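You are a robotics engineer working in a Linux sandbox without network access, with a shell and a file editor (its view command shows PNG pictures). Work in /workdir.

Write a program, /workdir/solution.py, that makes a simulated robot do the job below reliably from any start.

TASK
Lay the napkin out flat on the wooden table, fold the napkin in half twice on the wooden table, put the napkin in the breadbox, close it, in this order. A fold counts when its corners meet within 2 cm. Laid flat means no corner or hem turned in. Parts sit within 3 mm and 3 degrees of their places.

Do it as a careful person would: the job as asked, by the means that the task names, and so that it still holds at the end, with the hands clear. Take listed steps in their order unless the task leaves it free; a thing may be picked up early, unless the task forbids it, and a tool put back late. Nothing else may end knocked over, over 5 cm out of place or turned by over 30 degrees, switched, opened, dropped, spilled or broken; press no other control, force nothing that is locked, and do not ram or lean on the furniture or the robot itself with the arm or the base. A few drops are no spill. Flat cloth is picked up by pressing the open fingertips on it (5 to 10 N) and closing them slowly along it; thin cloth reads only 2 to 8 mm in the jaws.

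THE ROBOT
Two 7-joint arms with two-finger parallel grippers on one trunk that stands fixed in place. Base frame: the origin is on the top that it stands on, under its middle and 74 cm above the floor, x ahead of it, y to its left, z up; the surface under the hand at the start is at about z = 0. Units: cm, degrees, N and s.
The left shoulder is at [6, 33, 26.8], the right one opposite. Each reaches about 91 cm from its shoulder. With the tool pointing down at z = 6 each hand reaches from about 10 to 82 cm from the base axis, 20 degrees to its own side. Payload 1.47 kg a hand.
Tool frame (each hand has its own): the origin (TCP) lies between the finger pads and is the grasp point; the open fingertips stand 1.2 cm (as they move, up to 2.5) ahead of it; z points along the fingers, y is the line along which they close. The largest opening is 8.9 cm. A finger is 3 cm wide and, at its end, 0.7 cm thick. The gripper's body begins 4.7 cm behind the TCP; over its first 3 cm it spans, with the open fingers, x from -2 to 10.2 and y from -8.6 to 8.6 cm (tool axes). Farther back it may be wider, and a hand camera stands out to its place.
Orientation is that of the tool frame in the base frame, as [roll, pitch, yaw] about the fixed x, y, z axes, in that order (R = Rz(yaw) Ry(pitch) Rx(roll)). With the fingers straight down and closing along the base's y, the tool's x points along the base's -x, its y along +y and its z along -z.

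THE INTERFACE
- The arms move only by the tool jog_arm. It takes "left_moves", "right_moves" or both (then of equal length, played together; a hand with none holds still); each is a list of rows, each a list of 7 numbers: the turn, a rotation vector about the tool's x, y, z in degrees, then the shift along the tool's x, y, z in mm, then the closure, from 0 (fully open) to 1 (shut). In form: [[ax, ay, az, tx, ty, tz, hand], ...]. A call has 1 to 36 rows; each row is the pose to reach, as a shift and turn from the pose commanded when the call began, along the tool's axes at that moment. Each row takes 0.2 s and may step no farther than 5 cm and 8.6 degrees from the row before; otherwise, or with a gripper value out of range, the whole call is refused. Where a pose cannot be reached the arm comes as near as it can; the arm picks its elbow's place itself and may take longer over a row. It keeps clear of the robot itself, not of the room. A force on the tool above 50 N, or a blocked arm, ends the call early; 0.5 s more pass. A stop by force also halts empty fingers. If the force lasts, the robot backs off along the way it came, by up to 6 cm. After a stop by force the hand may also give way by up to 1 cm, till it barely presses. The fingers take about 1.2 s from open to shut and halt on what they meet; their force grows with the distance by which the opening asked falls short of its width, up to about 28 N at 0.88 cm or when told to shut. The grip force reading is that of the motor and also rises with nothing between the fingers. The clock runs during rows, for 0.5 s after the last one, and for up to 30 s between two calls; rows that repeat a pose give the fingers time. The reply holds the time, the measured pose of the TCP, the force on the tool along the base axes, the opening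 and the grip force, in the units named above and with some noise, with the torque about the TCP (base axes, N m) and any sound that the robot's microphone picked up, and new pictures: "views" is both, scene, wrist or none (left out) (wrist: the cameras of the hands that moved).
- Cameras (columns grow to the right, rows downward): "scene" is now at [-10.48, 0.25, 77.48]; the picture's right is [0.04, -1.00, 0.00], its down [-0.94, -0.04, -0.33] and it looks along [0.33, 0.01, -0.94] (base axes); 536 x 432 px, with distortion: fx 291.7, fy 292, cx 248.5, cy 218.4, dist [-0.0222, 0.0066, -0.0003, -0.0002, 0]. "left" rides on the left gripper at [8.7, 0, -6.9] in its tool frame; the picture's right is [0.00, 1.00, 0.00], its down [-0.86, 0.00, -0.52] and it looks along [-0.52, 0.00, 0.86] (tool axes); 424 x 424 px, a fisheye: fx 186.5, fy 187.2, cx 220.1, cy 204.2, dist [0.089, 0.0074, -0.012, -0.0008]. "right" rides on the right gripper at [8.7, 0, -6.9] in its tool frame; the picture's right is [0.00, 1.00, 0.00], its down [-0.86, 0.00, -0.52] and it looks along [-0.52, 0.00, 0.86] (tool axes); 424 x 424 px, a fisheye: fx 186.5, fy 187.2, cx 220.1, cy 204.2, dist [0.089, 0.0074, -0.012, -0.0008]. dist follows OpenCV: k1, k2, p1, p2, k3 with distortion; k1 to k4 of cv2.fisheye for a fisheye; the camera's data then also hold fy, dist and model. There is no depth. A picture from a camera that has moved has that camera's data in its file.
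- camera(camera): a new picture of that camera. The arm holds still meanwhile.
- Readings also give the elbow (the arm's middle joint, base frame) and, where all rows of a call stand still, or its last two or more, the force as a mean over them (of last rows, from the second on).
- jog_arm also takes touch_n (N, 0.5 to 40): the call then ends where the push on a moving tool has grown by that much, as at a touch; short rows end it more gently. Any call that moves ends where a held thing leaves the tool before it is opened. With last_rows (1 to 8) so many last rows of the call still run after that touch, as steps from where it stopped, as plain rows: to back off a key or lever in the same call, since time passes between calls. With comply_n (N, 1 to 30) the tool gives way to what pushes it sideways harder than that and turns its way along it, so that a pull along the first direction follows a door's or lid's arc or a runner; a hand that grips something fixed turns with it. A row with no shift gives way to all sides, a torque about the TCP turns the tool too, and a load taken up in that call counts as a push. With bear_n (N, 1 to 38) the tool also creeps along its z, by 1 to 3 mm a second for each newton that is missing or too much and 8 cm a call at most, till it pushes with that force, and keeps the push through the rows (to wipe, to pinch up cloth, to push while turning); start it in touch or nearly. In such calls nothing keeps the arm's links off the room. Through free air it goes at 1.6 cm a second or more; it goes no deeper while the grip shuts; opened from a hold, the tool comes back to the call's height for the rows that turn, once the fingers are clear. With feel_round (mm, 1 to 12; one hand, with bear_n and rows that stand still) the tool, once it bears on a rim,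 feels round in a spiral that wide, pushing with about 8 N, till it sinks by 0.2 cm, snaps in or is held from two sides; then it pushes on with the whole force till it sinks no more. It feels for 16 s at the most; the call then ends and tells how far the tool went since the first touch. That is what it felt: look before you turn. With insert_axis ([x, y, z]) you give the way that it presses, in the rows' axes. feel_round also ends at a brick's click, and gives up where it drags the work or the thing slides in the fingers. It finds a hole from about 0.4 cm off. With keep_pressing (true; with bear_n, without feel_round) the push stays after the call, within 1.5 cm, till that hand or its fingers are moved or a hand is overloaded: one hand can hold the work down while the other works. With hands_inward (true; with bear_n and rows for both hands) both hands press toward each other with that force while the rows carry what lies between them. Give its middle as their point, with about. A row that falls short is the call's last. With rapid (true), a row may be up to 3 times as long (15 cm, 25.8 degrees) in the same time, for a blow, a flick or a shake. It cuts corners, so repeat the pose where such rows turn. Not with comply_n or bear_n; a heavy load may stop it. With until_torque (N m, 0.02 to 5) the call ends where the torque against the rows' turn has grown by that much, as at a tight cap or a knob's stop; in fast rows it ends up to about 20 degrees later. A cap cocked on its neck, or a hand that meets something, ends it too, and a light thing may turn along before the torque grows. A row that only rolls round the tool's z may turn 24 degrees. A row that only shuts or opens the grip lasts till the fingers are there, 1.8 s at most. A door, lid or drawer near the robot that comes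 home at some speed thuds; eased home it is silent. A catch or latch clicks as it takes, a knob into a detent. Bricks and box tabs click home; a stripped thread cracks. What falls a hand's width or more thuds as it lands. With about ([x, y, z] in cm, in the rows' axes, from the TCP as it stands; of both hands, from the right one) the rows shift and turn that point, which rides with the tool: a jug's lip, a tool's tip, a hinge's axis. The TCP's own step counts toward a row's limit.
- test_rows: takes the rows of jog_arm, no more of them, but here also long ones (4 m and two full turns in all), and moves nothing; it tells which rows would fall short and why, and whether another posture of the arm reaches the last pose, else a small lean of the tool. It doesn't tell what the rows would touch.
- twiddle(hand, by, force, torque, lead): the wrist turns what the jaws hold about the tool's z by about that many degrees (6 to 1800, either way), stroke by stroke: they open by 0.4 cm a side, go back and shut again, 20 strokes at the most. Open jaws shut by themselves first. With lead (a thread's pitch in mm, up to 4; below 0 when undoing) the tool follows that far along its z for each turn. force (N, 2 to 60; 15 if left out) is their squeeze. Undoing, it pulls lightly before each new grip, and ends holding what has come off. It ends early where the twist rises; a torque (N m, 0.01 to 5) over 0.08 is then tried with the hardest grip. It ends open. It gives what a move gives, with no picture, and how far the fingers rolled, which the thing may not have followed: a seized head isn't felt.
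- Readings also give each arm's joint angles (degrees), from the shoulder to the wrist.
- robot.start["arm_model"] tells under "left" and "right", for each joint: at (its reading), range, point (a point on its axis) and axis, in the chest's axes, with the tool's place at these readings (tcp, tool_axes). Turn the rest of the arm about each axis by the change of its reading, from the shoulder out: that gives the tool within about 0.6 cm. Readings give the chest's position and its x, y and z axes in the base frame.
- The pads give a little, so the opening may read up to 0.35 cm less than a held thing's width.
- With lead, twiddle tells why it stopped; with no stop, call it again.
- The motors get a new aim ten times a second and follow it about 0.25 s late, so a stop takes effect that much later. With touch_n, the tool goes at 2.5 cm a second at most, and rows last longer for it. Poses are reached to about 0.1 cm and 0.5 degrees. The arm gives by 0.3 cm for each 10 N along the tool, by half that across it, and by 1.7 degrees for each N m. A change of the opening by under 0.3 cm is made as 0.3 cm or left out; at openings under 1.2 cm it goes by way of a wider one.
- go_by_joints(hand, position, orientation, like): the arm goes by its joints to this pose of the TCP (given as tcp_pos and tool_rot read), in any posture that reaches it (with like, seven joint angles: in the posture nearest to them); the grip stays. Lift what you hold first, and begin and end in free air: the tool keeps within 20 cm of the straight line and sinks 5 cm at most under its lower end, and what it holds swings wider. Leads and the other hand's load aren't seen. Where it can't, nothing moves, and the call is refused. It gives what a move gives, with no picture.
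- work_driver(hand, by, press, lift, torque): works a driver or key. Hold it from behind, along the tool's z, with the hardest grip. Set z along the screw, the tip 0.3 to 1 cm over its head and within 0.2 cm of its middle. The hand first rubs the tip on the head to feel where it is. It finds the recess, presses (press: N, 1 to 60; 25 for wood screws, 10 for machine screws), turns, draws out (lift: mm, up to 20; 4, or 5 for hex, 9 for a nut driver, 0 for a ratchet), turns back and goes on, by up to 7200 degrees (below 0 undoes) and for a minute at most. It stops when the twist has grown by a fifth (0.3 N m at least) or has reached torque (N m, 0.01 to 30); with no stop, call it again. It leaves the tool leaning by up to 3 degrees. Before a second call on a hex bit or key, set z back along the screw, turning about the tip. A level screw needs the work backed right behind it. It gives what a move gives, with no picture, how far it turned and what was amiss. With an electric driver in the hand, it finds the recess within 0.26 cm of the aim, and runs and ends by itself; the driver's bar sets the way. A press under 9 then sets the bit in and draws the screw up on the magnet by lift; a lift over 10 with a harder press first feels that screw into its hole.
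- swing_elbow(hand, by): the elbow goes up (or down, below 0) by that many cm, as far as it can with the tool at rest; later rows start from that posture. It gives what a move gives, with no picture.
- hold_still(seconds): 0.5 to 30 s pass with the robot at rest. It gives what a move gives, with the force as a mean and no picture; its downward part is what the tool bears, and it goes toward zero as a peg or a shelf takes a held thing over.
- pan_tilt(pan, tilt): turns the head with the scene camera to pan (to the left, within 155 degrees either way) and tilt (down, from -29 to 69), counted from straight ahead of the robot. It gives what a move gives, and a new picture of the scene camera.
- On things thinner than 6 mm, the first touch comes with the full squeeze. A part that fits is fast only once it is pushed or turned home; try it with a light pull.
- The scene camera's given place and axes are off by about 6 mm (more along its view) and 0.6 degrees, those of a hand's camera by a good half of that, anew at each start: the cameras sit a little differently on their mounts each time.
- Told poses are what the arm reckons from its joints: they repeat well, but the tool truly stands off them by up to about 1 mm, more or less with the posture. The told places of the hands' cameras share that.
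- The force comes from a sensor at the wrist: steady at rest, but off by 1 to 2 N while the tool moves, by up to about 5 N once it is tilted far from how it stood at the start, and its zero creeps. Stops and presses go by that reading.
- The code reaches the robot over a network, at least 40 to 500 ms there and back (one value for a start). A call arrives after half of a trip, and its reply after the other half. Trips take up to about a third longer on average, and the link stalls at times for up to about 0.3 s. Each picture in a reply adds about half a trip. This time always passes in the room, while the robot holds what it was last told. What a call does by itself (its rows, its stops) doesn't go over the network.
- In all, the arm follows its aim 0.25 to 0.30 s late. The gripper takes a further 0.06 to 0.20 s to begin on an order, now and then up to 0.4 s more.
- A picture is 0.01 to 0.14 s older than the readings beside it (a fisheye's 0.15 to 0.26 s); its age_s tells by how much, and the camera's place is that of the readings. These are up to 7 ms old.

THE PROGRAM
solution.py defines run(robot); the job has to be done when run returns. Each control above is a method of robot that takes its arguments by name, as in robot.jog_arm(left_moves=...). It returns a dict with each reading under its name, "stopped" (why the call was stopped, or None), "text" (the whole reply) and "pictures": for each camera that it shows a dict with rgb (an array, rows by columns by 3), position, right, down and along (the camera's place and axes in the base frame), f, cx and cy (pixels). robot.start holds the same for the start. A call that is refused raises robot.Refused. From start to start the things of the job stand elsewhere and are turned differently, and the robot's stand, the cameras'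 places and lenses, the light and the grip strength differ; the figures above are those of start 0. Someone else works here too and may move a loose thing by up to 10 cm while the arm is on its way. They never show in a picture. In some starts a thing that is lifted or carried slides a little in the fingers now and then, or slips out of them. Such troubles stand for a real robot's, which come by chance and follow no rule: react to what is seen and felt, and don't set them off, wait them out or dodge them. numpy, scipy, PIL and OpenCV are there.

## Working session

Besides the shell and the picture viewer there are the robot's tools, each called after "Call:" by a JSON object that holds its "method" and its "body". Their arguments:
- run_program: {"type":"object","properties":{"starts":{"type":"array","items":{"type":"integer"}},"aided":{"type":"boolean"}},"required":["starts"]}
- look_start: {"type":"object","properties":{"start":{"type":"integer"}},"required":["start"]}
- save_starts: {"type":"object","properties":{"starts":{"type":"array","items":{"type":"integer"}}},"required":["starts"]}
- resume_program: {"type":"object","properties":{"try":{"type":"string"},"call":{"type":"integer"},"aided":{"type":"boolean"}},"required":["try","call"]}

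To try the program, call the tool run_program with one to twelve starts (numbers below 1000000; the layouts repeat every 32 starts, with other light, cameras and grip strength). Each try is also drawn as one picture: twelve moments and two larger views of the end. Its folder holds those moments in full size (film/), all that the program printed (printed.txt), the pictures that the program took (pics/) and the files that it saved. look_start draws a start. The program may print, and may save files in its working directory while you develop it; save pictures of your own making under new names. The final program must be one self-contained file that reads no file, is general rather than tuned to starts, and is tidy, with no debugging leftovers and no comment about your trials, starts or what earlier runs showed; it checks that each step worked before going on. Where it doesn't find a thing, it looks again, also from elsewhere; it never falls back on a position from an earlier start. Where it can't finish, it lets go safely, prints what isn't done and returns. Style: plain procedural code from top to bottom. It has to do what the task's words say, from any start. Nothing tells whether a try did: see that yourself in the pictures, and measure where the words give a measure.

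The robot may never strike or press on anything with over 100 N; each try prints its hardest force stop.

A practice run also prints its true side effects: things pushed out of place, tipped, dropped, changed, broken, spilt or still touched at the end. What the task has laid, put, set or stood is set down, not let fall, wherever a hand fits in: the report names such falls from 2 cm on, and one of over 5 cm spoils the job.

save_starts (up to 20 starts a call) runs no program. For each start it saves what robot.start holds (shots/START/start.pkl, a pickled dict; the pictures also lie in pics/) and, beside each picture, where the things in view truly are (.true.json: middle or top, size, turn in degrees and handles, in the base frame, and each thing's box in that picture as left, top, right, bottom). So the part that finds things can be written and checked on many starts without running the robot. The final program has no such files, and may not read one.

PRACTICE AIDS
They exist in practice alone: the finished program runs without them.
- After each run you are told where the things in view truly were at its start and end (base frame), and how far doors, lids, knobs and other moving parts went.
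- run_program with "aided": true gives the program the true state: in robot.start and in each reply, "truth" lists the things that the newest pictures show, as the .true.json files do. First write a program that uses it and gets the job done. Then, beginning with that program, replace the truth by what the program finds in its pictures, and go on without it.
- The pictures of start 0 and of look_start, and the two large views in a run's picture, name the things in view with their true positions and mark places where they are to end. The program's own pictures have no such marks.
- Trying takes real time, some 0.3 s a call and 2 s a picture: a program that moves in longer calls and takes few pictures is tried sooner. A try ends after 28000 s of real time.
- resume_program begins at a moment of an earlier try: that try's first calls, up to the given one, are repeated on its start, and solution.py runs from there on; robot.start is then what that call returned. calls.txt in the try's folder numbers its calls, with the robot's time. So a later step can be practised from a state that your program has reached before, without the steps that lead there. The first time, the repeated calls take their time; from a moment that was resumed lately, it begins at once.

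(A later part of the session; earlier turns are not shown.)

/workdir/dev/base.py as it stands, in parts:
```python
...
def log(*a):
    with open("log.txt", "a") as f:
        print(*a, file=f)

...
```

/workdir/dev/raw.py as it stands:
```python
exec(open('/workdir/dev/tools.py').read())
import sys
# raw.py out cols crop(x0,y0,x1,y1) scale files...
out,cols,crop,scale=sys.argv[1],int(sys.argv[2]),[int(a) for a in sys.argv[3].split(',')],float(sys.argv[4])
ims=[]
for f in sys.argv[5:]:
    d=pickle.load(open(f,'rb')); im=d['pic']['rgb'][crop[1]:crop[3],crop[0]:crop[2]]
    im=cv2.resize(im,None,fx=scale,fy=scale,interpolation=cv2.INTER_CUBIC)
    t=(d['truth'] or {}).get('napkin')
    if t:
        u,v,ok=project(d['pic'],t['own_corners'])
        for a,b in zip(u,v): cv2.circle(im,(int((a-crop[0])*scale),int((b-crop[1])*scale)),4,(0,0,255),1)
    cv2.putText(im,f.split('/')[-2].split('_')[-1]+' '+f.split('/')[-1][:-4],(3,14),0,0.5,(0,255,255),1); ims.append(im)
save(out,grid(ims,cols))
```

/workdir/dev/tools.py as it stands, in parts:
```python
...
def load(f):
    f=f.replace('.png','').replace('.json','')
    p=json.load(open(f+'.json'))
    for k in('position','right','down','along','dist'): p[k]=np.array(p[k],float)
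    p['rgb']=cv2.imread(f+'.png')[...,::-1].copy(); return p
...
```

```bash
cd /workdir; grep -vE "^     (left|right|press)" runs/049_start0/log.txt | cut -c1-220
```

```text
[u01] call=3 t=421.1 real=6
     napkin [[19.6, 14.7, 0.1], [19.8, 48.8, 0.1], [54.1, 49.3, 0.1], [53.5, 15.6, 0.3]] 1.0 0.7 apart [33.7 33.9 34.1 34.3 47.3 48.9]
   rect {45: [53.8, 48.9], 135: [19.4, 49.4], -135: [19.6, 15.2], -45: [53.5, 15.1]} yaw 0 sides [34.4 34.2 33.9 33.7] short [ 0.6  0.9 -0.2  0.6] area 1156 dent 0.6
     corner 135 short 0.52 blunt 1.01
     corner 45 short 0.22 blunt 1.37
     corner -45 short 0.66 blunt 1.16
     corner -135 short -0.24 blunt 0.92
   close {135: [20.0, 49.2], 45: [53.8, 49.1], -45: [53.6, 15.2], -135: [20.0, 15.2]} flaws [ 0.52  0.32  0.66 -0.13] sides [33.8 34.  33.6 33.9] diag [47.85 46.62]
     napkin [[19.6, 14.7, 0.1], [19.8, 48.8, 0.1], [54.1, 49.3, 0.1], [53.5, 15.6, 0.3]] 1.0 0.7 apart [33.7 33.9 34.1 34.3 47.3 48.9]
[pulled] call=17 t=456.4 real=64
-> square
[u02] call=22 t=465.7 real=80
     napkin [[19.6, 14.8, 0.1], [19.6, 49.0, 0.1], [54.1, 49.5, 0.1], [53.8, 15.5, 0.1]] 1.0 0.7 apart [34.  34.2 34.2 34.5 47.9 48.9]
   rect {45: [53.8, 49.0], 135: [19.4, 49.4], -135: [19.6, 15.2], -45: [53.7, 15.0]} yaw 0 sides [34.4 34.2 34.1 34. ] short [ 0.6  0.6 -0.1  0.6] area 1164 dent 0.4
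     corner 135 short 0.47 blunt 0.98
     corner 45 short 0.20 blunt 0.98
     corner -45 short 0.47 blunt 1.37
     corner -135 short -0.24 blunt 0.88
   close {135: [19.8, 49.2], 45: [53.8, 49.2], -45: [53.8, 15.2], -135: [20.0, 15.4]} flaws [ 0.47  0.2   0.47 -0.17] sides [34.  33.8 33.8 34. ] diag [47.85 47.14]
     napkin [[19.6, 14.8, 0.1], [19.6, 49.0, 0.1], [54.1, 49.5, 0.1], [53.8, 15.5, 0.1]] 1.0 0.7 apart [34.  34.2 34.2 34.5 47.9 48.9]
[flat] call=33 t=486.7 real=108
     napkin [[19.6, 14.8, 0.1], [19.6, 49.0, 0.1], [54.1, 49.5, 0.1], [53.8, 15.5, 0.1]] 1.0 0.7 apart [34.  34.2 34.2 34.5 47.9 48.9]
   rect {45: [53.8, 49.1], 135: [19.3, 49.4], -135: [19.6, 15.2], -45: [53.7, 14.8]} yaw 0 sides [34.5 34.2 34.2 34.3] short [ 0.4  0.7 -0.2  0.7] area 1171 dent 0.5
DONE 1
   snap left [0.06 0.  ]
   snap right [0.12 0.  ]
   spots {'left': array([36.61478196, 47.55682534]), 'right': array([36.77125279, 16.71033898])} 90.3
[gathered] call=39 t=503.5 real=138
   SHORT right 0.6319018911191824 [36.8 17.   5.1 90.5 -0.2 -0.3] [36.7 16.8  4.6 90.1  0.1 -0.1] ["left joints allow a turn about the tool's z of: [240.0, -110.0]", "right joints allow a turn about the tool's z of: [240
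   servo left moved [-1.23  0.52] amp [0.08 0.09] [0.1  0.08]
     napkin [[20.7, 14.8, 0.1], [20.8, 49.1, 0.1], [53.1, 49.9, 0.1], [53.0, 15.8, 0.1]] 0.94 1.4 apart [32.3 32.3 34.1 34.3 46.3 47.8]
   servo right moved [-0.9  0.7] amp [0.1  0.12] [0.13 0.12]
     napkin [[20.7, 14.8, 0.1], [20.8, 49.1, 0.1], [53.1, 49.9, 0.1], [53.0, 15.8, 0.1]] 0.94 1.4 apart [32.3 32.3 34.1 34.3 46.3 47.8]
[gathered] call=48 t=525.9 real=208
  == Ap call 49 w 0.53 1.15 k0 [22.8 14.9  0.1] rel0 [[0.4, 34.4, 0.0], [28.4, 35.4, 0.0], [28.4, 1.1, 0.0]] top 1.7 max 45.4
   SHORT right 0.7690357052042064 [57.4  2.2 20.  90.5  0.   0. ] [57.3  2.  19.2 90.4  0.5  0.3] ["left joints allow a turn about the tool's z of: [300.0, -80.0]", "right joints allow a turn about the tool's z of: [250.
  == Ah call 51 w 0.28 1.12 k0 [56.9  0.5  2.2] rel0 [[-0.5, 34.2, 0.6], [-0.7, 35.9, 1.6], [0.2, 2.0, -0.9]] top 18.4 max 35.9
  == Ad call 53 w 0.28 1.12 k0 [53.3  1.1  0.1] rel0 [[-0.9, 34.2, 0.0], [-1.5, 35.9, 0.0], [1.2, 1.7, 0.0]] top 2.4 max 35.9
[Aend] call=59 t=549.4 real=321
     napkin [[53.3, 1.0, 0.1], [52.5, 35.3, 0.1], [51.8, 36.9, 0.1], [54.5, 2.8, 0.1]] 0.49 2.1 apart [ 1.7  2.2 32.6 34.2 34.3 35.9]
   rect {45: [52.2, 36.3], 135: [36.9, 35.6], -135: [37.4, 0.7], -45: [54.1, 1.2]} yaw 2 sides [15.3 34.9 16.7 35.1] short [ 0.6  0.4 -0.2  0.9] area 563 dent 0.5
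  == Ae call 59 w 8.85 8.88 k0 [53.3  1.   0.1] rel0 [[-0.8, 34.3, 0.0], [-1.5, 35.9, 0.0], [1.2, 1.8, 0.0]] top 2.1 max 35.9
DONE 0
[u03] call=61 t=551.4 real=325
     napkin [[53.3, 1.0, 0.1], [52.5, 35.3, 0.1], [51.8, 36.9, 0.1], [54.5, 2.8, 0.1]] 0.49 2.1 apart [ 1.7  2.2 32.6 34.2 34.3 35.9]
   rect {45: [52.2, 36.2], 135: [36.9, 35.5], -135: [37.6, 0.7], -45: [54.1, 1.3]} yaw 2 sides [15.3 34.8 16.5 35. ] short [ 0.7  0.5 -0.2  0.8] area 559 dent 0.6
   hem? [37.7 35.6] [37.5  0.5] 35.1 0.99 1.17
   hem? [53.1  1.4] [51.1 36.3] 35.0 0.99 1.17
-> spread 1.23 -1 {'right': (array([37.72268145,  0.72666656]), -127.09033320328467), 'left': (array([36.90113961, 35.51279734]), 131.2739357256857)}
[gathered] call=69 t=567.7 real=407
[down] call=72 t=579.6 real=508
[unpinched] call=75 t=585.3 real=557
[u04] call=79 t=593.8 real=577
     napkin [[36.1, 17.6, 0.1], [32.1, 51.8, 0.1], [30.8, 53.0, 0.1], [36.7, 19.6, 0.1]] 0.47 2.8 apart [ 1.8  2.1 32.5 33.9 34.4 35.8]
   rect {45: [32.1, 52.2], 135: [17.7, 50.0], -135: [19.9, 16.3], -45: [36.8, 18.0]} yaw 7 sides [14.6 33.8 17.1 34.5] short [0.8 0.6 1.  0.7] area 550 dent 1.2
   hem? [18.5 50. ] [20.9 16.9] 33.3 0.78 0.99
   hem? [35.8 17.8] [30.4 52.5] 35.1 0.97 1.1
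-> drape [20.9 16.9] -126
[gathered] call=84 t=606.0 real=625
[u05] call=90 t=621.6 real=727
     napkin [[29.8, 4.9, 0.1], [31.9, 16.0, 0.2], [34.5, 18.4, 0.1], [29.6, 2.6, 0.1]] 0.27 3.9 apart [ 2.3  3.5 11.3 13.6 14.3 16.5]
   rect {45: [38.5, 22.4], 135: [29.5, 28.0], -135: [11.9, 3.0], -45: [22.0, -3.6]} yaw -34 sides [10.6 30.6 12.1 30.8] short [2.4 0.4 0.3 4. ] area 339 dent 2.7
   hem? [31.7 28. ] [12.3  2.4] 32.1 0.79 0.86
-> drape [31.7 28. ] 85
[gathered] call=96 t=634.8 real=798
[u06] call=102 t=651.5 real=933
     napkin [[38.0, 22.5, 0.1], [22.1, 8.4, 3.3], [34.8, 4.9, 0.1], [39.0, 11.4, 1.3]] 0.35 3.6 apart [ 7.8 11.2 13.6 17.3 17.9 21.5]
   rect {45: [44.7, 15.5], 135: [31.5, 27.4], -135: [11.1, 5.5], -45: [21.1, -4.0]} yaw -45 sides [17.7 29.9 13.8 30.6] short [3.5 0.8 2.7 3. ] area 410 dent 4.0
   hem? [31.1 26.6] [14.8  9.4] 23.6 0.6 0.23
   hem? [31.1 26.6] [13.9  2.4] 29.7 0.47 0.45
-> drape [33.9  4.7] -19
[gathered] call=107 t=664.6 real=983
[u07] call=113 t=683.2 real=1101
     napkin [[51.7, 24.5, 0.1], [38.0, 18.8, 2.9], [18.5, 5.4, 0.5], [34.3, 17.8, 0.1]] 0.33 3.5 apart [ 4.7 15.1 18.6 20.1 23.8 38.3]
   rect {45: [48.3, 24.0], 135: [9.1, 13.4], -135: [14.8, 0.5], -45: [52.0, 14.0]} yaw 18 sides [40.6 14.1 39.6 10.7] short [-1.8  6.5  1.4  4. ] area 397 dent 4.9
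   hem? [35.9 20.6] [14.8  9.6] 23.8 0.81 0.22
   hem? [35.9 20.6] [12.2  4.2] 28.8 0.72 0.45
   hem? [30.9 20.6] [12.2  4.2] 24.9 0.84 0.39
   hem? [12.2  4.2] [44.6  9.9] 32.9 0.32 0.31
   hem? [15.9  1.5] [44.6  9.9] 29.9 0.34 0.1
   hem? [20.2  1.8] [44.6  9.9] 25.7 0.38 0.03
-> long way {'right': (array([12.49750849,  4.05615732]), 198.49424939401914), 'left': (array([48.3305605 , 16.18490513]), np.float64(-8.416598762753285))}
[gathered] call=121 t=704.2 real=1177
   STOPPED: stopped in row 4 (left hand): the held thing left the tool; the commanded pose is now the measured one ('left', array([ 43.,  16.,   8., -93.,   0.,  -0.]), [12.0, 30.2, 55.8], [27.9, 2.7, -3.9, 140.3, 0.0, 3
[lost] call=122 t=705.7 real=1189
   TROUBLE: the napkin was lost or a hand was stopped
[u08] call=131 t=730.4 real=1303
     napkin [[57.8, 19.8, 0.5], [46.6, 12.2, 2.6], [21.3, 14.9, 1.3], [39.1, 11.1, 0.4]] 0.35 3.8 apart [ 7.9 13.7 18.2 20.6 25.5 36.8]
   rect {45: [53.9, 19.2], 135: [15.6, 25.0], -135: [14.8, 10.2], -45: [51.4, 5.4]} yaw -7 sides [38.8 14.8 36.9 14. ] short [-1.5  7.   1.   3.4] area 407 dent 6.6
   hem? [43.2 21.8] [14.7 15.3] 29.2 0.15 -0.03
   hem? [43.2 21.8] [15.2 11.3] 29.9 0.23 0.03
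   hem? [14.7 15.3] [46.1  5.6] 32.9 0.72 0.81
   hem? [15.2 11.3] [46.1  5.6] 31.4 0.76 0.74
   hem? [22.2  8.7] [46.1  5.6] 24.1 1.0 0.53
-> spread 0.82 -1 {'right': (array([46.03402935,  5.88809383]), -73.8039204259555), 'left': (array([14.89624926, 15.05273369]), 133.3569006147011)}
[gathered] call=138 t=746.9 real=1363
   SHORT right 0.6692531986943768 [ 42.4  19.7  35.  -40.1  -5.7  -8.2] [ 42.2  19.6  34.3 -40.1  -5.2  -8.4] ["left joints allow a turn about the tool's z of: [260.0, -150.0]", "right joints allow a turn about the tool'
[down] call=141 t=759.2 real=1439
[unpinched] call=144 t=764.9 real=1464
[u09] call=148 t=772.5 real=1485
     napkin [[46.1, 15.5, 0.1], [21.8, 22.2, 0.1], [26.5, 45.8, 1.3], [46.9, 49.8, 0.1]] 0.74 3.0 apart [20.8 24.1 25.2 34.3 36.1 37.3]
   rect {45: [47.1, 49.9], 135: [19.1, 50.3], -135: [19.8, 17.5], -45: [46.5, 16.1]} yaw -1 sides [28.  32.7 26.7 33.8] short [0.7 1.2 2.  0.1] area 898 dent 1.7
   hem? [46.8 49.1] [20.1 49.6] 26.8 0.87 0.75
   hem? [20.1 49.6] [19.2 23.9] 25.7 0.67 0.26
   hem? [20.1 49.6] [21.4 19.1] 30.5 0.62 0.51
   hem? [18.2 42.5] [21.4 19.1] 23.6 0.8 0.3
   hem? [19.2 23.9] [46.  15.9] 28.0 0.86 0.81
   hem? [21.4 19.1] [46.  15.9] 24.9 0.99 0.65
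   hem? [46.  15.9] [46.8 49.1] 33.3 1.0 1.26
-> spread 1.19 1 {'right': (array([46.13452488, 15.80568256]), 306.3871180866369), 'left': (array([47.        , 50.05677928]), 50.0)}
[gathered] call=157 t=793.3 real=1565
   EMPTY ['right']
[gathered] call=162 t=803.1 real=1633
[down] call=165 t=813.1 real=1697
[unpinched] call=168 t=818.9 real=1729
   TROUBLE: the napkin would not lie flat
[again] call=173 t=828.4 real=1752
     napkin [[53.8, 16.5, 0.2], [25.2, 20.9, 0.2], [22.2, 50.6, 0.5], [53.6, 49.5, 0.1]] 0.92 1.4 apart [28.9 29.9 31.4 33.  40.3 46.5]
   rect {45: [54.0, 49.5], 135: [21.9, 51.1], -135: [21.1, 17.2], -45: [53.6, 16.2]} yaw -2 sides [32.2 33.9 32.6 33.3] short [1.  0.4 2.1 0.4] area 1088 dent 1.6
DONE 0
```

```bash
cd /workdir; python dev/raw.py /tmp/a.png 3 40,20,400,340 1.4 runs/049_start0/k*_ridge.pkl runs/049_start0/k*_A*.pkl; sed -n '/spots/,/Aend/p' runs/049_start0/log.txt | cut -c1-200; sed -n 34,60p runs/049_start0/calls.txt | cut -c1-200
```

```text
   spots {'left': array([36.61478196, 47.55682534]), 'right': array([36.77125279, 16.71033898])} 90.3
     press left 0.21 z 2.38 right 0.37 z 2.39
[gathered] call=39 t=503.5 real=138
     left [36.7 47.7  2.6 90.3 -0.2 -0.2] force=[-0.4, 0.1, 6.5] moment=[0.03, 0.01, 0.0] grip_width=2.91 elbow=[11.31, 35.89, 55.99]
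     right [36.8 17.   2.6 90.5 -0.2 -0.3] force=[-0.9, 0.3, 8.0] moment=[0.0, 0.07, -0.01] grip_width=3.05 elbow=[19.71, -15.7, 46.79]
   SHORT right 0.6319018911191824 [36.8 17.   5.1 90.5 -0.2 -0.3] [36.7 16.8  4.6 90.1  0.1 -0.1] ["left joints allow a turn about the tool's z of: [240.0, -110.0]", "right joints allow a turn about t
   servo left moved [-1.23  0.52] amp [0.08 0.09] [0.1  0.08]
     napkin [[20.7, 14.8, 0.1], [20.8, 49.1, 0.1], [53.1, 49.9, 0.1], [53.0, 15.8, 0.1]] 0.94 1.4 apart [32.3 32.3 34.1 34.3 46.3 47.8]
   servo right moved [-0.9  0.7] amp [0.1  0.12] [0.13 0.12]
     napkin [[20.7, 14.8, 0.1], [20.8, 49.1, 0.1], [53.1, 49.9, 0.1], [53.0, 15.8, 0.1]] 0.94 1.4 apart [32.3 32.3 34.1 34.3 46.3 47.8]
     press left 0.64 z 2.34 right 0.65 z 2.35
     press left -0.32 z 2.35 right 0.42 z 2.36
[gathered] call=48 t=525.9 real=208
     left [37.4 47.7  2.6 90.8  0.4 -0.1] force=[-1.7, 1.5, 7.5] moment=[0.05, -0.15, 0.01] grip_width=0.53 elbow=[11.7, 36.41, 55.81]
     right [37.3 17.   2.7 90.4  0.  -0.1] force=[1.2, -0.7, 9.2] moment=[0.02, -0.05, 0.0] grip_width=1.15 elbow=[20.1, -15.81, 46.6]
  == Ap call 49 w 0.53 1.15 k0 [22.8 14.9  0.1] rel0 [[0.4, 34.4, 0.0], [28.4, 35.4, 0.0], [28.4, 1.1, 0.0]] top 1.7 max 45.4
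   SHORT right 0.7690357052042064 [57.4  2.2 20.  90.5  0.   0. ] [57.3  2.  19.2 90.4  0.5  0.3] ["left joints allow a turn about the tool's z of: [300.0, -80.0]", "right joints allow a turn about th
  == Ah call 51 w 0.28 1.12 k0 [56.9  0.5  2.2] rel0 [[-0.5, 34.2, 0.6], [-0.7, 35.9, 1.6], [0.2, 2.0, -0.9]] top 18.4 max 35.9
  == Ad call 53 w 0.28 1.12 k0 [53.3  1.1  0.1] rel0 [[-0.9, 34.2, 0.0], [-1.5, 35.9, 0.0], [1.2, 1.7, 0.0]] top 2.4 max 35.9
[Aend] call=59 t=549.4 real=321
34 72.6 s jog_arm
35 76.3 s jog_arm
36 76.5 s camera
37 79.4 s jog_arm
38 82.1 s jog_arm
39 83.3 s jog_arm
40 85.9 s jog_arm
41 88.5 s jog_arm
42 89.9 s jog_arm
43 91.3 s jog_arm
44 94.0 s jog_arm
45 94.3 s camera
46 95.9 s jog_arm
47 97.5 s jog_arm
48 99.0 s jog_arm
49 101.8 s jog_arm
50 109.0 s jog_arm
51 110.8 s jog_arm
52 112.2 s jog_arm
53 114.5 s go_by_joints
54 116.3 s jog_arm
55 118.9 s jog_arm
56 119.2 s camera
57 123.5 s jog_arm
58 128.2 s jog_arm
59 129.2 s jog_arm
60 131.8 s jog_arm
```

View /tmp/a.png

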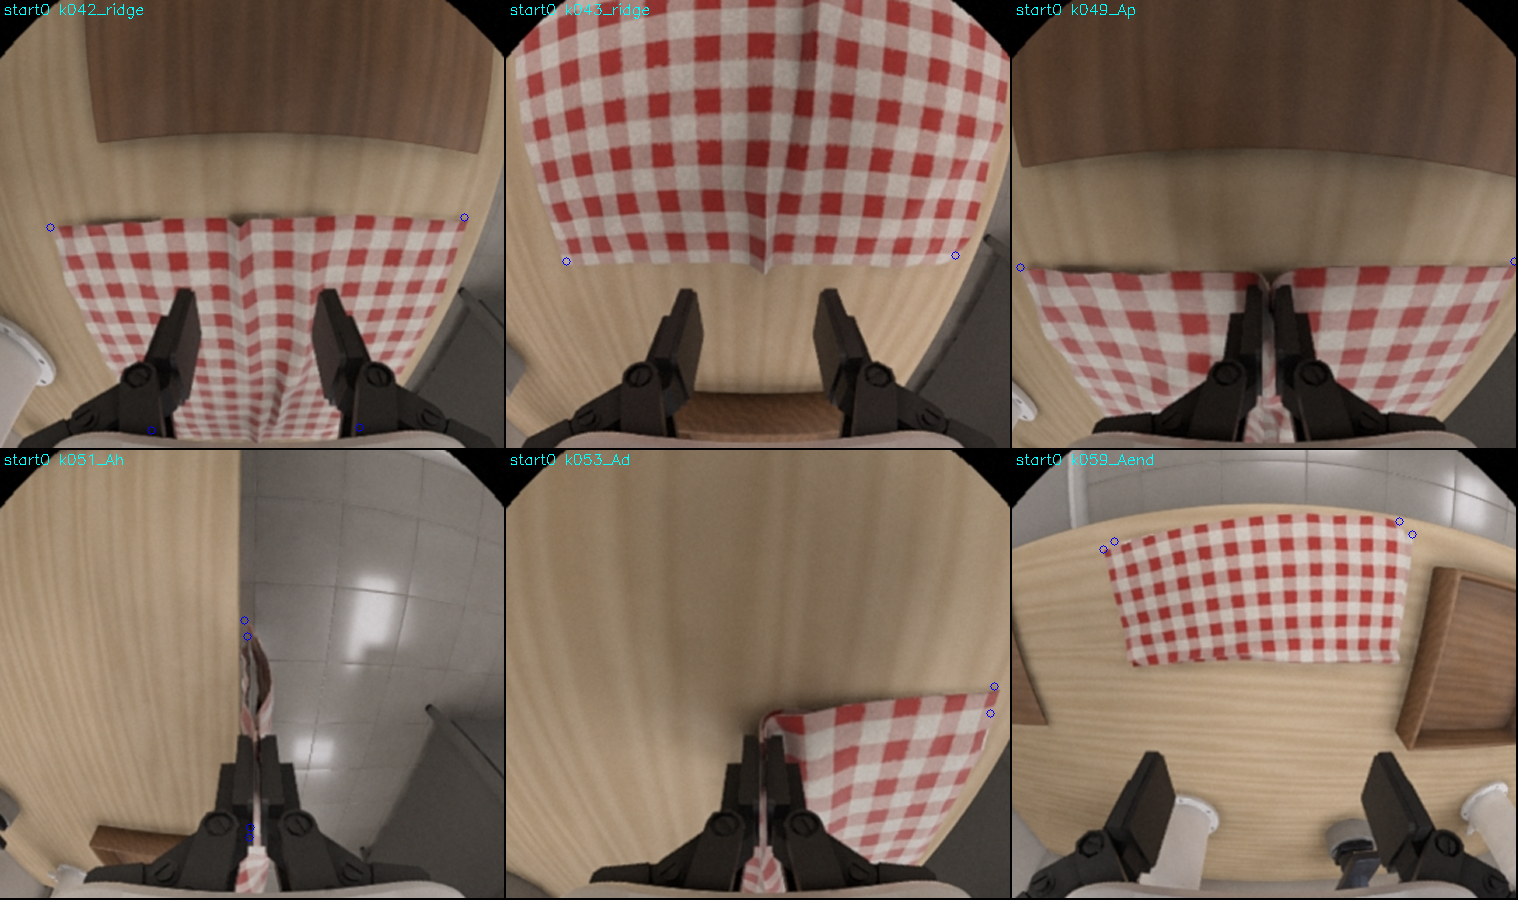

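```bash
cd /workdir/runs; for d in $(grep -l "== Ap" */log.txt | xargs -n1 dirname); do echo "--- $d"; grep -E "== (Ap|Ah|Ad)" $d/log.txt | sed 's/call [0-9]* //' | cut -c1-150; done; for d in $(grep -l "ridge\]" */log.txt | xargs -n1 dirname); do echo $d; done | tr '\n' ' '
```

```text
--- 039_start0
  == Ap gap 30.55 F [-1.6, 0.5, 7.9] [-1.0, -0.3, 7.9] w 0.25 0.48 rel0 [[0.5, 34.3, 0.0], [29.9, 35.1, 0.0], [29.5, 0.9, 0.2]] d12 [29.4  0.8  0. ]
  == Ah4 gap 30.91 F [-0.8, 0.5, -0.8] [-0.1, -0.2, -0.6] w 0.25 0.2 rel0 [[34.0, -0.2, -0.9], [35.1, -0.1, -1.0], [1.2, -1.0, -0.5]] d12 [ 1.1  0.1 -
  == Ah8 gap 31.42 F [-0.9, 0.4, -0.6] [-0.1, -0.2, -0.3] w 0.25 0.2 rel0 [[34.1, 0.0, -0.9], [35.1, 0.1, -1.0], [1.2, -1.1, -0.4]] d12 [ 1.   0.1 -0.
  == Ah12 gap 31.73 F [-0.8, 0.4, -0.8] [-0.2, -0.3, -0.5] w 0.25 0.2 rel0 [[34.2, -0.3, -1.0], [35.2, -0.2, -1.1], [1.2, -1.2, -0.5]] d12 [ 1.   0.1 
  == Ah16 gap 32.15 F [-0.9, 0.5, -1.1] [0.0, -0.2, -0.2] w 0.25 0.2 rel0 [[34.1, -0.5, -0.9], [35.1, -0.4, -1.0], [1.1, -1.3, -0.5]] d12 [ 1.   0.1 -
  == Ah10 gap 31.63 F [-0.5, 0.3, -0.4] [0.1, -0.2, -0.3] w 0.25 0.2 rel0 [[34.1, -0.3, -1.0], [35.1, -0.2, -1.1], [1.2, -1.3, -0.5]] d12 [ 1.   0.1 -
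  == Ad gap 31.70 F [-0.7, 0.5, -0.4] [-0.1, 0.2, -0.2] w 0.25 0.2 rel0 [[34.3, 1.1, 0.0], [35.2, 1.1, 0.0], [0.8, -0.2, 0.0]] d12 [0.9 0.  0. ]
--- 047_start0
  == Ap w 0.2 0.2 k0 [22.1 14.8  0.1] rel0 [[0.2, 34.4, 0.0], [29.5, 35.1, 0.0], [29.2, 0.9, 0.2]] top 1.5 max 45.9
  == Ah w 0.2 0.2 k0 [56.3  0.4  1. ] rel0 [[0.6, 33.9, 0.4], [0.6, 34.8, 0.3], [2.0, 0.9, 0.5]] top 18.4 max 34.8
  == Ad w 0.2 0.2 k0 [52.5  0.4  0.1] rel0 [[0.2, 34.2, 0.0], [0.4, 35.1, 0.0], [0.0, 0.9, 0.1]] top 2.3 max 35.1
--- 048_start1
  == Ap w 0.2 0.24 k0 [56.   7.9  0.1] rel0 [[-0.3, 34.2, 0.0], [-29.5, 33.8, 0.5], [-28.6, -0.6, 0.0]] top 1.8 max 44.9
  == Ah w 0.2 0.24 k0 [61.8 -0.3  2.7] rel0 [[-1.2, 33.2, -1.1], [-2.5, 33.8, -0.9], [-0.4, 0.2, 0.0]] top 18.4 max 33.9
  == Ad w 0.2 0.24 k0 [56.7 -0.2  0.1] rel0 [[1.4, 34.0, 0.0], [0.1, 34.8, 0.0], [-0.4, 0.2, 0.0]] top 2.4 max 34.8
--- 048_start28
  == Ap w 0.78 0.78 k0 [25.  42.7  0.7] rel0 [[0.3, -33.8, -0.6], [30.5, -33.0, -0.5], [28.9, 1.0, -0.4]] top 1.4 max 45.0
  == Ah w 0.22 0.18 k0 [60.3 36.   1.9] rel0 [[1.5, -33.2, -1.1], [2.0, -34.8, 0.4], [1.7, -0.9, 0.3]] top 17.9 max 34.9
  == Ad w 0.22 0.18 k0 [56.6 36.6  0.1] rel0 [[1.1, -34.1, 0.0], [-0.4, -35.4, 0.4], [-0.1, -1.3, 0.4]] top 2.1 max 35.4
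--- 048_start5
  == Ap w 0.64 0.2 k0 [50.9 14.5  0.1] rel0 [[-29.5, -0.4, 0.1], [-30.2, 33.8, 0.2], [-0.9, 34.2, 0.0]] top 2.1 max 45.3
  == Ah w 0.2 0.2 k0 [56.5 -4.3  2.7] rel0 [[-0.5, 1.2, -1.4], [0.7, 35.0, -0.2], [1.0, 33.9, 0.0]] top 18.4 max 35.0
  == Ad w 0.24 0.2 k0 [51.8 -4.4  0.1] rel0 [[1.2, 0.9, 0.0], [-0.1, 35.2, 0.0], [-0.3, 34.2, 0.2]] top 2.6 max 35.2
--- 049_start0
  == Ap w 0.53 1.15 k0 [22.8 14.9  0.1] rel0 [[0.4, 34.4, 0.0], [28.4, 35.4, 0.0], [28.4, 1.1, 0.0]] top 1.7 max 45.4
  == Ah w 0.28 1.12 k0 [56.9  0.5  2.2] rel0 [[-0.5, 34.2, 0.6], [-0.7, 35.9, 1.6], [0.2, 2.0, -0.9]] top 18.4 max 35.9
  == Ad w 0.28 1.12 k0 [53.3  1.1  0.1] rel0 [[-0.9, 34.2, 0.0], [-1.5, 35.9, 0.0], [1.2, 1.7, 0.0]] top 2.4 max 35.9
018_start0 021_start0 022_start0 025_start0 026_start0 036_start0 037_start0 038_start0 039_start0 040_start0 047_start0 048_start1 048_start28 048_start5 
```

```bash
cd /workdir/runs; cat > /tmp/e1.py <<'EOF'
exec(open('/workdir/dev/tools.py').read())
import re
for f in sorted(glob.glob('*/k*_Ap.pkl')):
    d=pickle.load(open(f,'rb')); run_=f.split('/')[0]
    k=np.array(d['truth']['napkin']['own_corners']); Lh,Rh=d['hands']['left'],d['hands']['right']
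    t=(Lh[:2]-Rh[:2]); gap=np.linalg.norm(t); t/=gap; n=np.array([t[1],-t[0]])
    a=(k[:,:2]-Rh[:2])@t; b=(k[:,:2]-Rh[:2])@n
    idx={}
    for h,m in (('L',a>15),('R',a<15)):
        idx[h]=(np.flatnonzero(m&(b>0))[0],np.flatnonzero(m&(b<0))[0])
    out=run_+' '
    w=[l for l in open(run_+'/log.txt') if '== Ap' in l]; out+=re.search(r' w (\S+ \S+)',w[0]).group(1) if w else ''
    for h in 'LR':
        i,j=idx[h]; out+=f' | {h} far {b[i]:.1f} near {-b[j]:.1f} e {b[i]+b[j]:+.1f} k {a[i]-a[j]:+.1f}'
    print(out)
    for tag in ('Ah','Ah4','Ad'):
        for g in glob.glob(f'{run_}/k*_{tag}.pkl')[:1]:
            d=pickle.load(open(g,'rb')); k=np.array(d['truth']['napkin']['own_corners']); Lh,Rh=d['hands']['left'],d['hands']['right']
            t=(Lh[:2]-Rh[:2]); t/=np.linalg.norm(t); n=np.array([t[1],-t[0]]); a=(k[:,:2]-Rh[:2])@t; b=(k[:,:2]-Rh[:2])@n
            if tag!='Ad': b=np.hypot(b,(Lh[2]+Rh[2])/2-2.4-k[:,2])
            print('        ',tag.ljust(12),*(f' | {h} far {b[idx[h][0]]:.1f} near {b[idx[h][1]]:.1f} e {b[idx[h][0]]-b[idx[h][1]]:+.1f} k {a[idx[h][0]]-a[idx[h][1]]:+.1f}' for h in 'LR'))
EOF
python /tmp/e1.py; ls 036_start0 037_start0 038_start0 040_start0 | grep pkl | tr '\n' ' '
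```

```text
010_start8  | L far 0.3 near 30.1 e -29.8 k -3.9 | R far 0.1 near 29.2 e -29.1 k -1.6
         Ad            | L far -0.5 near 31.5 e -32.0 k -1.9  | R far -0.5 near 28.8 e -29.3 k +2.1
010_start8  | L far 0.3 near 30.1 e -29.8 k -3.9 | R far 0.1 near 29.2 e -29.1 k -1.6
         Ad            | L far -0.5 near 31.5 e -32.0 k -1.9  | R far -0.5 near 28.8 e -29.3 k +2.1
011_start8  | L far 0.4 near 29.5 e -29.1 k -4.8 | R far 0.8 near 28.1 e -27.3 k -0.2
         Ad            | L far -0.5 near 31.7 e -32.2 k -2.4  | R far -1.2 near 28.9 e -30.1 k +3.5
011_start8  | L far 0.4 near 29.5 e -29.1 k -4.8 | R far 0.8 near 28.1 e -27.3 k -0.2
         Ad            | L far -0.5 near 31.7 e -32.2 k -2.4  | R far -1.2 near 28.9 e -30.1 k +3.5
012_start8  | L far 0.4 near 29.7 e -29.3 k -4.7 | R far 0.5 near 28.3 e -27.8 k -0.6
         Ad            | L far -0.4 near 26.3 e -26.7 k -4.1  | R far -0.9 near 29.4 e -30.3 k -0.3
012_start8  | L far 0.4 near 29.7 e -29.3 k -4.7 | R far 0.5 near 28.3 e -27.8 k -0.6
         Ad            | L far -0.4 near 26.3 e -26.7 k -4.1  | R far -0.9 near 29.4 e -30.3 k -0.3
k002_u01.pkl k010_Apl.pkl k011_Apr.pkl k013_Ahl.pkl k015_Adl.pkl k020_Aend.pkl k027_Bpl.pkl k028_Bpr.pkl k030_Bhl.pkl k032_Bdl.pkl k038_Bend.pkl k049_Cpr.pkl k051_Chr.pkl k053_Cdr.pkl k058_stowed.pkl k002_u01.pkl k015_Aend.pkl k021_o.pkl k023_c.pkl k025_o.pkl k027_c.pkl k029_o.pkl k031_c.pkl k033_o.pkl k036_c.pkl k038_o.pkl k041_c.pkl k043_o.pkl k002_u01.pkl k015_Aend.pkl k022_Bp.pkl k024_Bh.pkl k025_Bh.pkl k028_Bfree.pkl k030_Bshaken.pkl k032_Bh.pkl k038_Bend.pkl k047_Sp.pkl k049_Sl.pkl k002_Aend.pkl k006_Xo.pkl k013_Xc.pkl k015_Xm.pkl k018_Xr.pkl k027_Bo.pkl k029_Bp.pkl k031_Bh.pkl k033_Bd.pkl k035_Bo2.pkl k037_Bc2.pkl k039_Ch.pkl k041_Cd.pkl k047_stowed.pkl Traceback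 (most recent call last):
  File "/tmp/e1.py", line 10, in <module>
    idx[h]=(np.flatnonzero(m&(b>0))[0],np.flatnonzero(m&(b<0))[0])
            ~~~~~~~~~~~~~~~~~~~~~~~^^^
IndexError: index 0 is out of bounds for axis 0 with size 0
```

```bash
cd /workdir/runs; sed -i "s#glob.glob('\*/k\*_Ap.pkl')#glob.glob('0[34]*/k*_Ap.pkl')#" /tmp/e1.py; python /tmp/e1.py; for d in 018_start0 021_start0 022_start0 025_start0 026_start0 036_start0 037_start0 038_start0; do echo "-- $d"; grep -A3 "ridge\]" $d/log.txt | head -4 | sed 's/force=.*grip_width/w/; s/elbow.*//' | cut -c1-120; grep -A1 "Aend" $d/log.txt | head -2 | cut -c1-160; done
```

```text
039_start0 0.25 0.48 | L far 14.8 near 14.6 e +0.2 k +1.1 | R far 14.7 near 14.8 e -0.0 k +1.2
         Ah            | L far 16.0 near 15.9 e +0.1 k +1.0  | R far 15.4 near 14.9 e +0.5 k +1.2
         Ah4           | L far 15.9 near 15.8 e +0.1 k +1.1  | R far 15.4 near 14.9 e +0.5 k +1.2
         Ad            | L far -16.3 near -16.3 e -0.0 k +0.9  | R far -14.9 near -15.1 e +0.2 k +0.8
047_start0 0.2 0.2 | L far 14.5 near 14.8 e -0.3 k +0.8 | R far 14.3 near 14.9 e -0.6 k +1.0
         Ah            | L far 15.7 near 15.6 e +0.1 k +0.9  | R far 15.6 near 16.1 e -0.5 k +0.9
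         Ad            | L far 15.6 near 15.4 e +0.2 k +0.9  | R far 15.2 near 15.2 e -0.0 k +0.9
048_start1 0.2 0.24 | L far 15.0 near 14.2 e +0.8 k -0.5 | R far 14.3 near 14.3 e -0.1 k -0.2
         Ah            | L far 15.6 near 15.6 e -0.0 k -0.6  | R far 14.4 near 14.4 e -0.0 k -0.2
         Ad            | L far 15.6 near 14.3 e +1.3 k -0.8  | R far 14.1 near 13.7 e +0.4 k -0.2
048_start28 0.78 0.78 | L far 14.7 near 14.2 e +0.6 k -0.7 | R far 14.3 near 15.9 e -1.6 k -1.0
         Ah            | L far 14.8 near 15.2 e -0.4 k -0.9  | R far 14.7 near 16.2 e -1.5 k -1.6
         Ad            | L far 14.2 near 14.3 e -0.1 k -1.3  | R far 14.0 near 15.5 e -1.5 k -1.3
048_start5 0.64 0.2 | L far 14.5 near 14.8 e -0.3 k -0.5 | R far 14.3 near 15.2 e -0.9 k -0.6
         Ah            | L far 14.3 near 14.5 e -0.2 k -1.1  | R far 14.4 near 15.8 e -1.4 k -1.2
         Ad            | L far 13.8 near 14.0 e -0.2 k -1.0  | R far 14.1 near 15.3 e -1.2 k -0.9
049_start0 0.53 1.15 | L far 13.8 near 14.2 e -0.4 k +1.1 | R far 13.9 near 14.5 e -0.6 k +1.2
         Ah            | L far 13.2 near 14.2 e -1.0 k +1.7  | R far 15.7 near 14.8 e +0.9 k +2.0
         Ad            | L far 12.9 near 13.5 e -0.6 k +1.7  | R far 15.7 near 14.5 e +1.2 k +1.7
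-- 018_start0
[ridge] call=8 t=159.8 real=17
     left [50.2 22.6  2.6 -0.1 -0.6  0.2] w=0.28 joint angles=[12.2, 17.6, 1.1, 132.7, -0.5, 29.0, 13.6]
     right [19.7 22.7  2.6  0.1 -0.2 -0.5] w=0.2 joint angles=[52.0, 38.7, 27.3, 102.8, -24.4, 43.9, 91.8]
     napkin [[18.0, 7.6, 0.1], [51.5, 9.2, 1.0], [53.3, 35.8, 0.1], [19.0, 37.5, 0.3]] 0.86 2.0 apart [26.7 29.9 33.6 34
-- 021_start0
[ridge] call=5 t=189.1 real=-0
     left [36.  19.4  2.7 64.5 -0.7  0.3] w=0.25 joint angles=[7.8, -0.4, 16.7, 158.6, 0.3, 21.1, 88.7]
     right [ 35.4   8.3   2.7 -91.    0.1  -0.3] w=0.31 joint angles=[28.8, 27.8, 26.0, 119.8, -19.8, 36.2, 159.3]
     napkin [[20.8, 21.0, 0.4], [51.2, 19.7, 0.1], [51.1, 21.5, 0.1], [22.4, 22.0, 0.2]] 0.42 2.9 apart [ 1.8  1.9 28.7 
-- 022_start0
[ridge] call=5 t=190.0 real=-0
     left [ 35.9  19.    2.7 129.3  -0.8   0.2] w=0.2 joint angles=[-4.6, -0.4, 29.8, 158.5, 0.1, 21.0, 154.4]
     right [ 35.5   8.3   2.7 -90.9  -0.1  -0.9] w=0.53 joint angles=[28.6, 27.6, 26.0, 120.3, -19.8, 35.3, 159.0]
     napkin [[19.7, 20.7, 0.5], [50.9, 19.8, 0.1], [51.1, 21.0, 0.1], [20.8, 22.1, 0.3]] 0.42 2.3 apart [ 1.2  1.8 30.2 
-- 025_start0
[ridge] call=8 t=159.6 real=33
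     left [50.2 22.7  2.6  0.4 -0.5  0.1] w=0.36 joint angles=[12.3, 17.6, 0.8, 132.7, -0.6, 29.2, 13.9]
     right [19.7 22.7  2.6  0.1  0.3 -0.6] w=0.31 joint angles=[51.8, 38.8, 27.5, 102.8, -24.0, 43.8, 91.5]
     napkin [[17.8, 8.6, 0.1], [51.5, 9.7, 1.0], [52.4, 36.9, 0.1], [18.2, 36.4, 0.4]] 0.85 2.8 apart [27.2 27.8 33.7 34
-- 026_start0
[ridge] call=16 t=174.7 real=55
     left [51.3 22.2  2.6  1.2 -0.6  0.1] w=0.2 joint angles=[11.2, 19.3, 2.2, 130.1, -1.5, 30.1, 15.8]
     right [20.2 22.1  2.6  0.7 -0.3 -0.7] w=0.25 joint angles=[51.3, 37.7, 27.1, 104.4, -24.3, 42.8, 90.7]
     napkin [[18.5, 7.1, 0.1], [52.8, 7.2, 0.8], [54.0, 35.9, 0.1], [19.7, 37.1, 0.4]] 0.87 1.5 apart [28.7 30.  34.3 34
-- 036_start0
[ridge] call=9 t=441.1 real=74
     left [36.9 47.7  2.6 89.1 -0.1 -0.4] w=0.2 
     right [36.6 17.1  2.6 89.8  0.3 -0.6] w=0.2 
     napkin [[22.3, 14.7, 0.1], [22.3, 49.0, 0.1], [51.8, 50.0, 0.1], [51.6, 15.8, 0.2]] 0.85 2.0 apart [29.3 29.5 34.2 
[Aend] call=20 t=460.3 real=178
     napkin [[17.6, 21.2, 0.1], [51.8, 22.8, 0.1], [53.2, 22.7, 0.1], [18.9, 21.6, 0.1]] 0.5 1.1 apart [ 1.4  1.4 32.9 34.2 34.3 35.6]
-- 037_start0
[ridge] call=8 t=440.0 real=59
     left [36.6 47.5  2.6 91.4 -0.1 -0.1] w=1.01 
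     right [37.3 17.   2.6 91.2  0.1 -0.3] w=0.2 
   SHORT right 0.7320717461961932 [21.1 29.4 20.  -0.1  0.  -3.4] [20.9 29.4 19.3 -0.2 -0.3 -3.1] ["left joints allow a 
[Aend] call=15 t=457.6 real=148
     napkin [[19.5, 21.9, 0.1], [53.7, 20.1, 0.1], [52.6, 22.1, 0.1], [18.4, 20.4, 0.1]] 0.5 1.5 apart [ 1.9  2.3 33.1 34.2 34.2 35.3]
-- 038_start0
[ridge] call=8 t=440.3 real=49
     left [37.2 47.5  2.6 89.2 -0.1 -0.3] w=0.2 
     right [36.7 17.   2.6 89.4 -0.4 -0.3] w=0.2 
[hang] call=9 t=445.1 real=78
[Aend] call=15 t=458.0 real=128
     napkin [[17.9, 21.5, 0.1], [52.1, 22.8, 0.1], [54.0, 21.7, 0.1], [19.6, 22.4, 0.1]] 0.5 1.4 apart [ 1.9  2.2 32.5 34.2 34.4 36.1]
```

```bash
cd /workdir/dev; for f in e[1-9].py r[1-9].py r1[0-3].py main_v[1-3].py; do echo "$f: $(grep -E '^def ' $f | sed 's/def //; s/(.*//' | tr '\n' ' ')"; done; cd ../runs; for d in 0*; do [ -f $d/solution.py ] && echo "$d $(ls $d/*.pkl 2>/dev/null | sed 's/.*k[0-9]*_//; s/.pkl//' | uniq | head -24 | tr '\n' ' ')"; done | cut -c1-170 | awk '!s[substr($1,1,3)]++'
```

```text
e1.py: 
e2.py: pinch release run 
e3.py: pinch release corners hang_and_lay run 
e4.py: corners trial run 
e5.py: corners at pinch let_go look hem_poses run 
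e6.py: corners at pinch let_go look relay run 
e7.py: corners at pinch let_go look relay arc run 
e8.py: corners at off pinch let_go look relay arc run 
e9.py: tr run 
r1.py: restore 
r2.py: ridge hang_and_lay mid_fold_1 mid_fold_2 
r3.py: flip fold_diag stow_near 
r4.py: take_end z_fold 
r5.py: true_corners lengths run 
r6.py: true_corners one_hand_in run 
r7.py: state run 
r8.py: state run 
r9.py: state ahead_of_tcp blade rigid run 
r10.py: state gather run 
r11.py: state gather run 
r12.py: state untuck run 
r13.py: state untuck run 
main_v1.py: at off width picture go rise park_right zone update_things look survey_table over find_napkin surface can_pinch hold pinch carry let_go smooth recover cam_for drape trail stretch abreast together spread fan corner_near rectangle lies_flat best_hem best_fan best_tip lay_flat turn_over fold_once take_far_end fold_again stow run 
main_v2.py: at off width picture go rise park_right zone update_things look survey_table over find_napkin surface can_pinch hold reach_down pinch carry let_go stroke smooth recover cam_for drape abreast together span spread corner_near rectangle lies_open lies_well best_hem best_tip press_out lay_flat find_again turn_over fold_once take_far_end fold_again stow measure take_lid push_lid_aside close_box run 
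main_v3.py: at off width picture go rise park_right zone update_things look survey_table over find_napkin surface can_pinch hold reach_down pinch carry let_go unpinch stroke smooth recover cam_for drape abreast together span spread corner_near rectangle lies_open lies_well best_hem best_tip press_out lay_flat find_again take_side fold fold_once fold_again stow measure take_lid push_lid_aside close_box run 
004_start1 
005_start0 
006_start0 heap hang laid1 hang laid2 two laid3 two flat 
007_start8 Aa Ab Ac Ad Ba Bb Bc Bd 
008_start18 Aa Ab Ac Ad Ba Bb Bc Bd 
009_start8 p1 hang d1 flat p2 d2 half 
010_start8 Ap Ad Aflat Bp Bd Bflat Cp Cd Cflat 
011_start8 Ap Ad Aflat Bp Bm Bd Bflat Cp Cm Cd Cflat Dp Dd Dflat 
012_start8 Ap Ad Ar Aflat Bp Bm Bd Br Bflat Cp Cm Cd Cr Cflat Dp Dd Dflat 
013_start0 zone box0 box-90 box90 lid90 lid-90 lid0 at grip carry side touch closed 
014_start0 mount zone u14 u15 u16 u17 u18 last 
015_start0 u01 last 
016_start0 Pr Pl Pr Pl Pr Pl Pr Pl Pr Pl 
017_start0 u01 Ap Am Ad r s half Bp Bm Bd r s quarter Cp Ch Cd stowed box lid held touch lid 
018_start0 u01 p h d half p h d quarter 
019_start0 v0 v1 v2 
020_start0 v0 v1 v2 v3 v4 v5 v6 v7 v8 v9 v10 v11 
021_start0 p h d quarter 
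022_start0 p h d quarter 
023_start0 half Bp Bm Bd r s quarter 
024_start0 half Bp Bm Bd r s quarter Cp Ch Cd r s stowed 
025_start0 u01 p h d half p h d quarter 
026_start0 u01 u02 p h d half Bp Bh Bm Bd r s quarter 
027_start0 u Ap Ah Am Ad Aend Bp Bh Bm Bd Bend 
028_start0 t p u t p u t p u t p u t p u t p u t p u t 
029_start0 iron u Ap Ah Am Ad Aend 
030_start0 mount zone u04 u05 r s u06 u07 u08 r s u09 r s u10 r s last 
031_start0 lid u01 pl pr hl hr dl dr rl rr u02 pl pr hl hr dl dr rl rr u03 last 
032_start0 u03 Apl Apr Ahl Ahr 
033_start0 u03 Apl Apr Ahl Ahr Am Adl Adr rl rr Aend Bpl Bpr Bhl Bhr Bm Bdl Bdr rl rr Bend 
034_start0 mount zone u04 u05 lid pl tl kite tl kite tl kite tl kite pr hl hr dl dr rl rr u06 pl tl 
035_start0 mount zone u01 pl lid u02 pl u03 pl dl u04 pl dl u05 pl dl u06 pl u07 pl dl u08 pl dl 
036_start0 u01 Apl Apr Ahl Adl Aend Bpl Bpr Bhl Bdl Bend Cpr Chr Cdr stowed 
037_start0 u01 Aend o c o c o c o c o c o 
038_start0 u01 Aend Bp Bh Bfree Bshaken Bh Bend Sp Sl 
039_start0 u01 Ap Ah4 Ah8 Ah12 Ah16 Ah10 Ah Ad Aend Bo Bp30 Bp16 Bp0 Bh2 Bh6 Bh10 Bh7 
040_start0 Aend Xo Xc Xm Xr Bo Bp Bh Bd Bo2 Bc2 Ch Cd stowed 
041_start0 Aend Bo Bg Bu Bv Bw Bi Bp Bh Bd Br Bend 
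042_start0 Aend Bg Bg1 Bg2 Bg3 Bp BpR Bh Bd Br Bend 
043_start0 Aend Bp Bh Bd Bend Co Cp CpR Cr Cd Cend 
044_start8 u01 U0p U0u U0l U0m U0d U0b u02 U1p U1u U1l U1m U1d U1b u02 pull u03 pull u03 
045_start8 u01 U0u U0m U0d U0b u03 U1u U1m U1d U1b u03 U2u U2m U2d U2b u03 U3u U3m U3d U3b u03 
046_start8 u01 u02 pl dl u03 pl dl u04 pl dl u05 pl u06 pl dl u07 pl dl u08 c135 c45 c-45 c-135 pl 
047_start0 u01 c135 c45 c-45 c-135 Ap Ah Ad Aend Bg Bp Bh Bd Bend Cp Cr Cd Cend box lid last u02 pl u03 
048_start1 mount zone u01 u02 u03 u04 c135 c45 c-45 c-135 u05 c136 c46 c-44 c-134 u06 c135 c45 c-45 c-135 u07 c136 c46 c-44 
049_start0 u01 c135 c45 c-45 c-135 u02 c135 c45 c-45 c-135 flat ridge Ap Ah Ad Aend u03 u04 u05 u06 u07 u08 u09 again 
```

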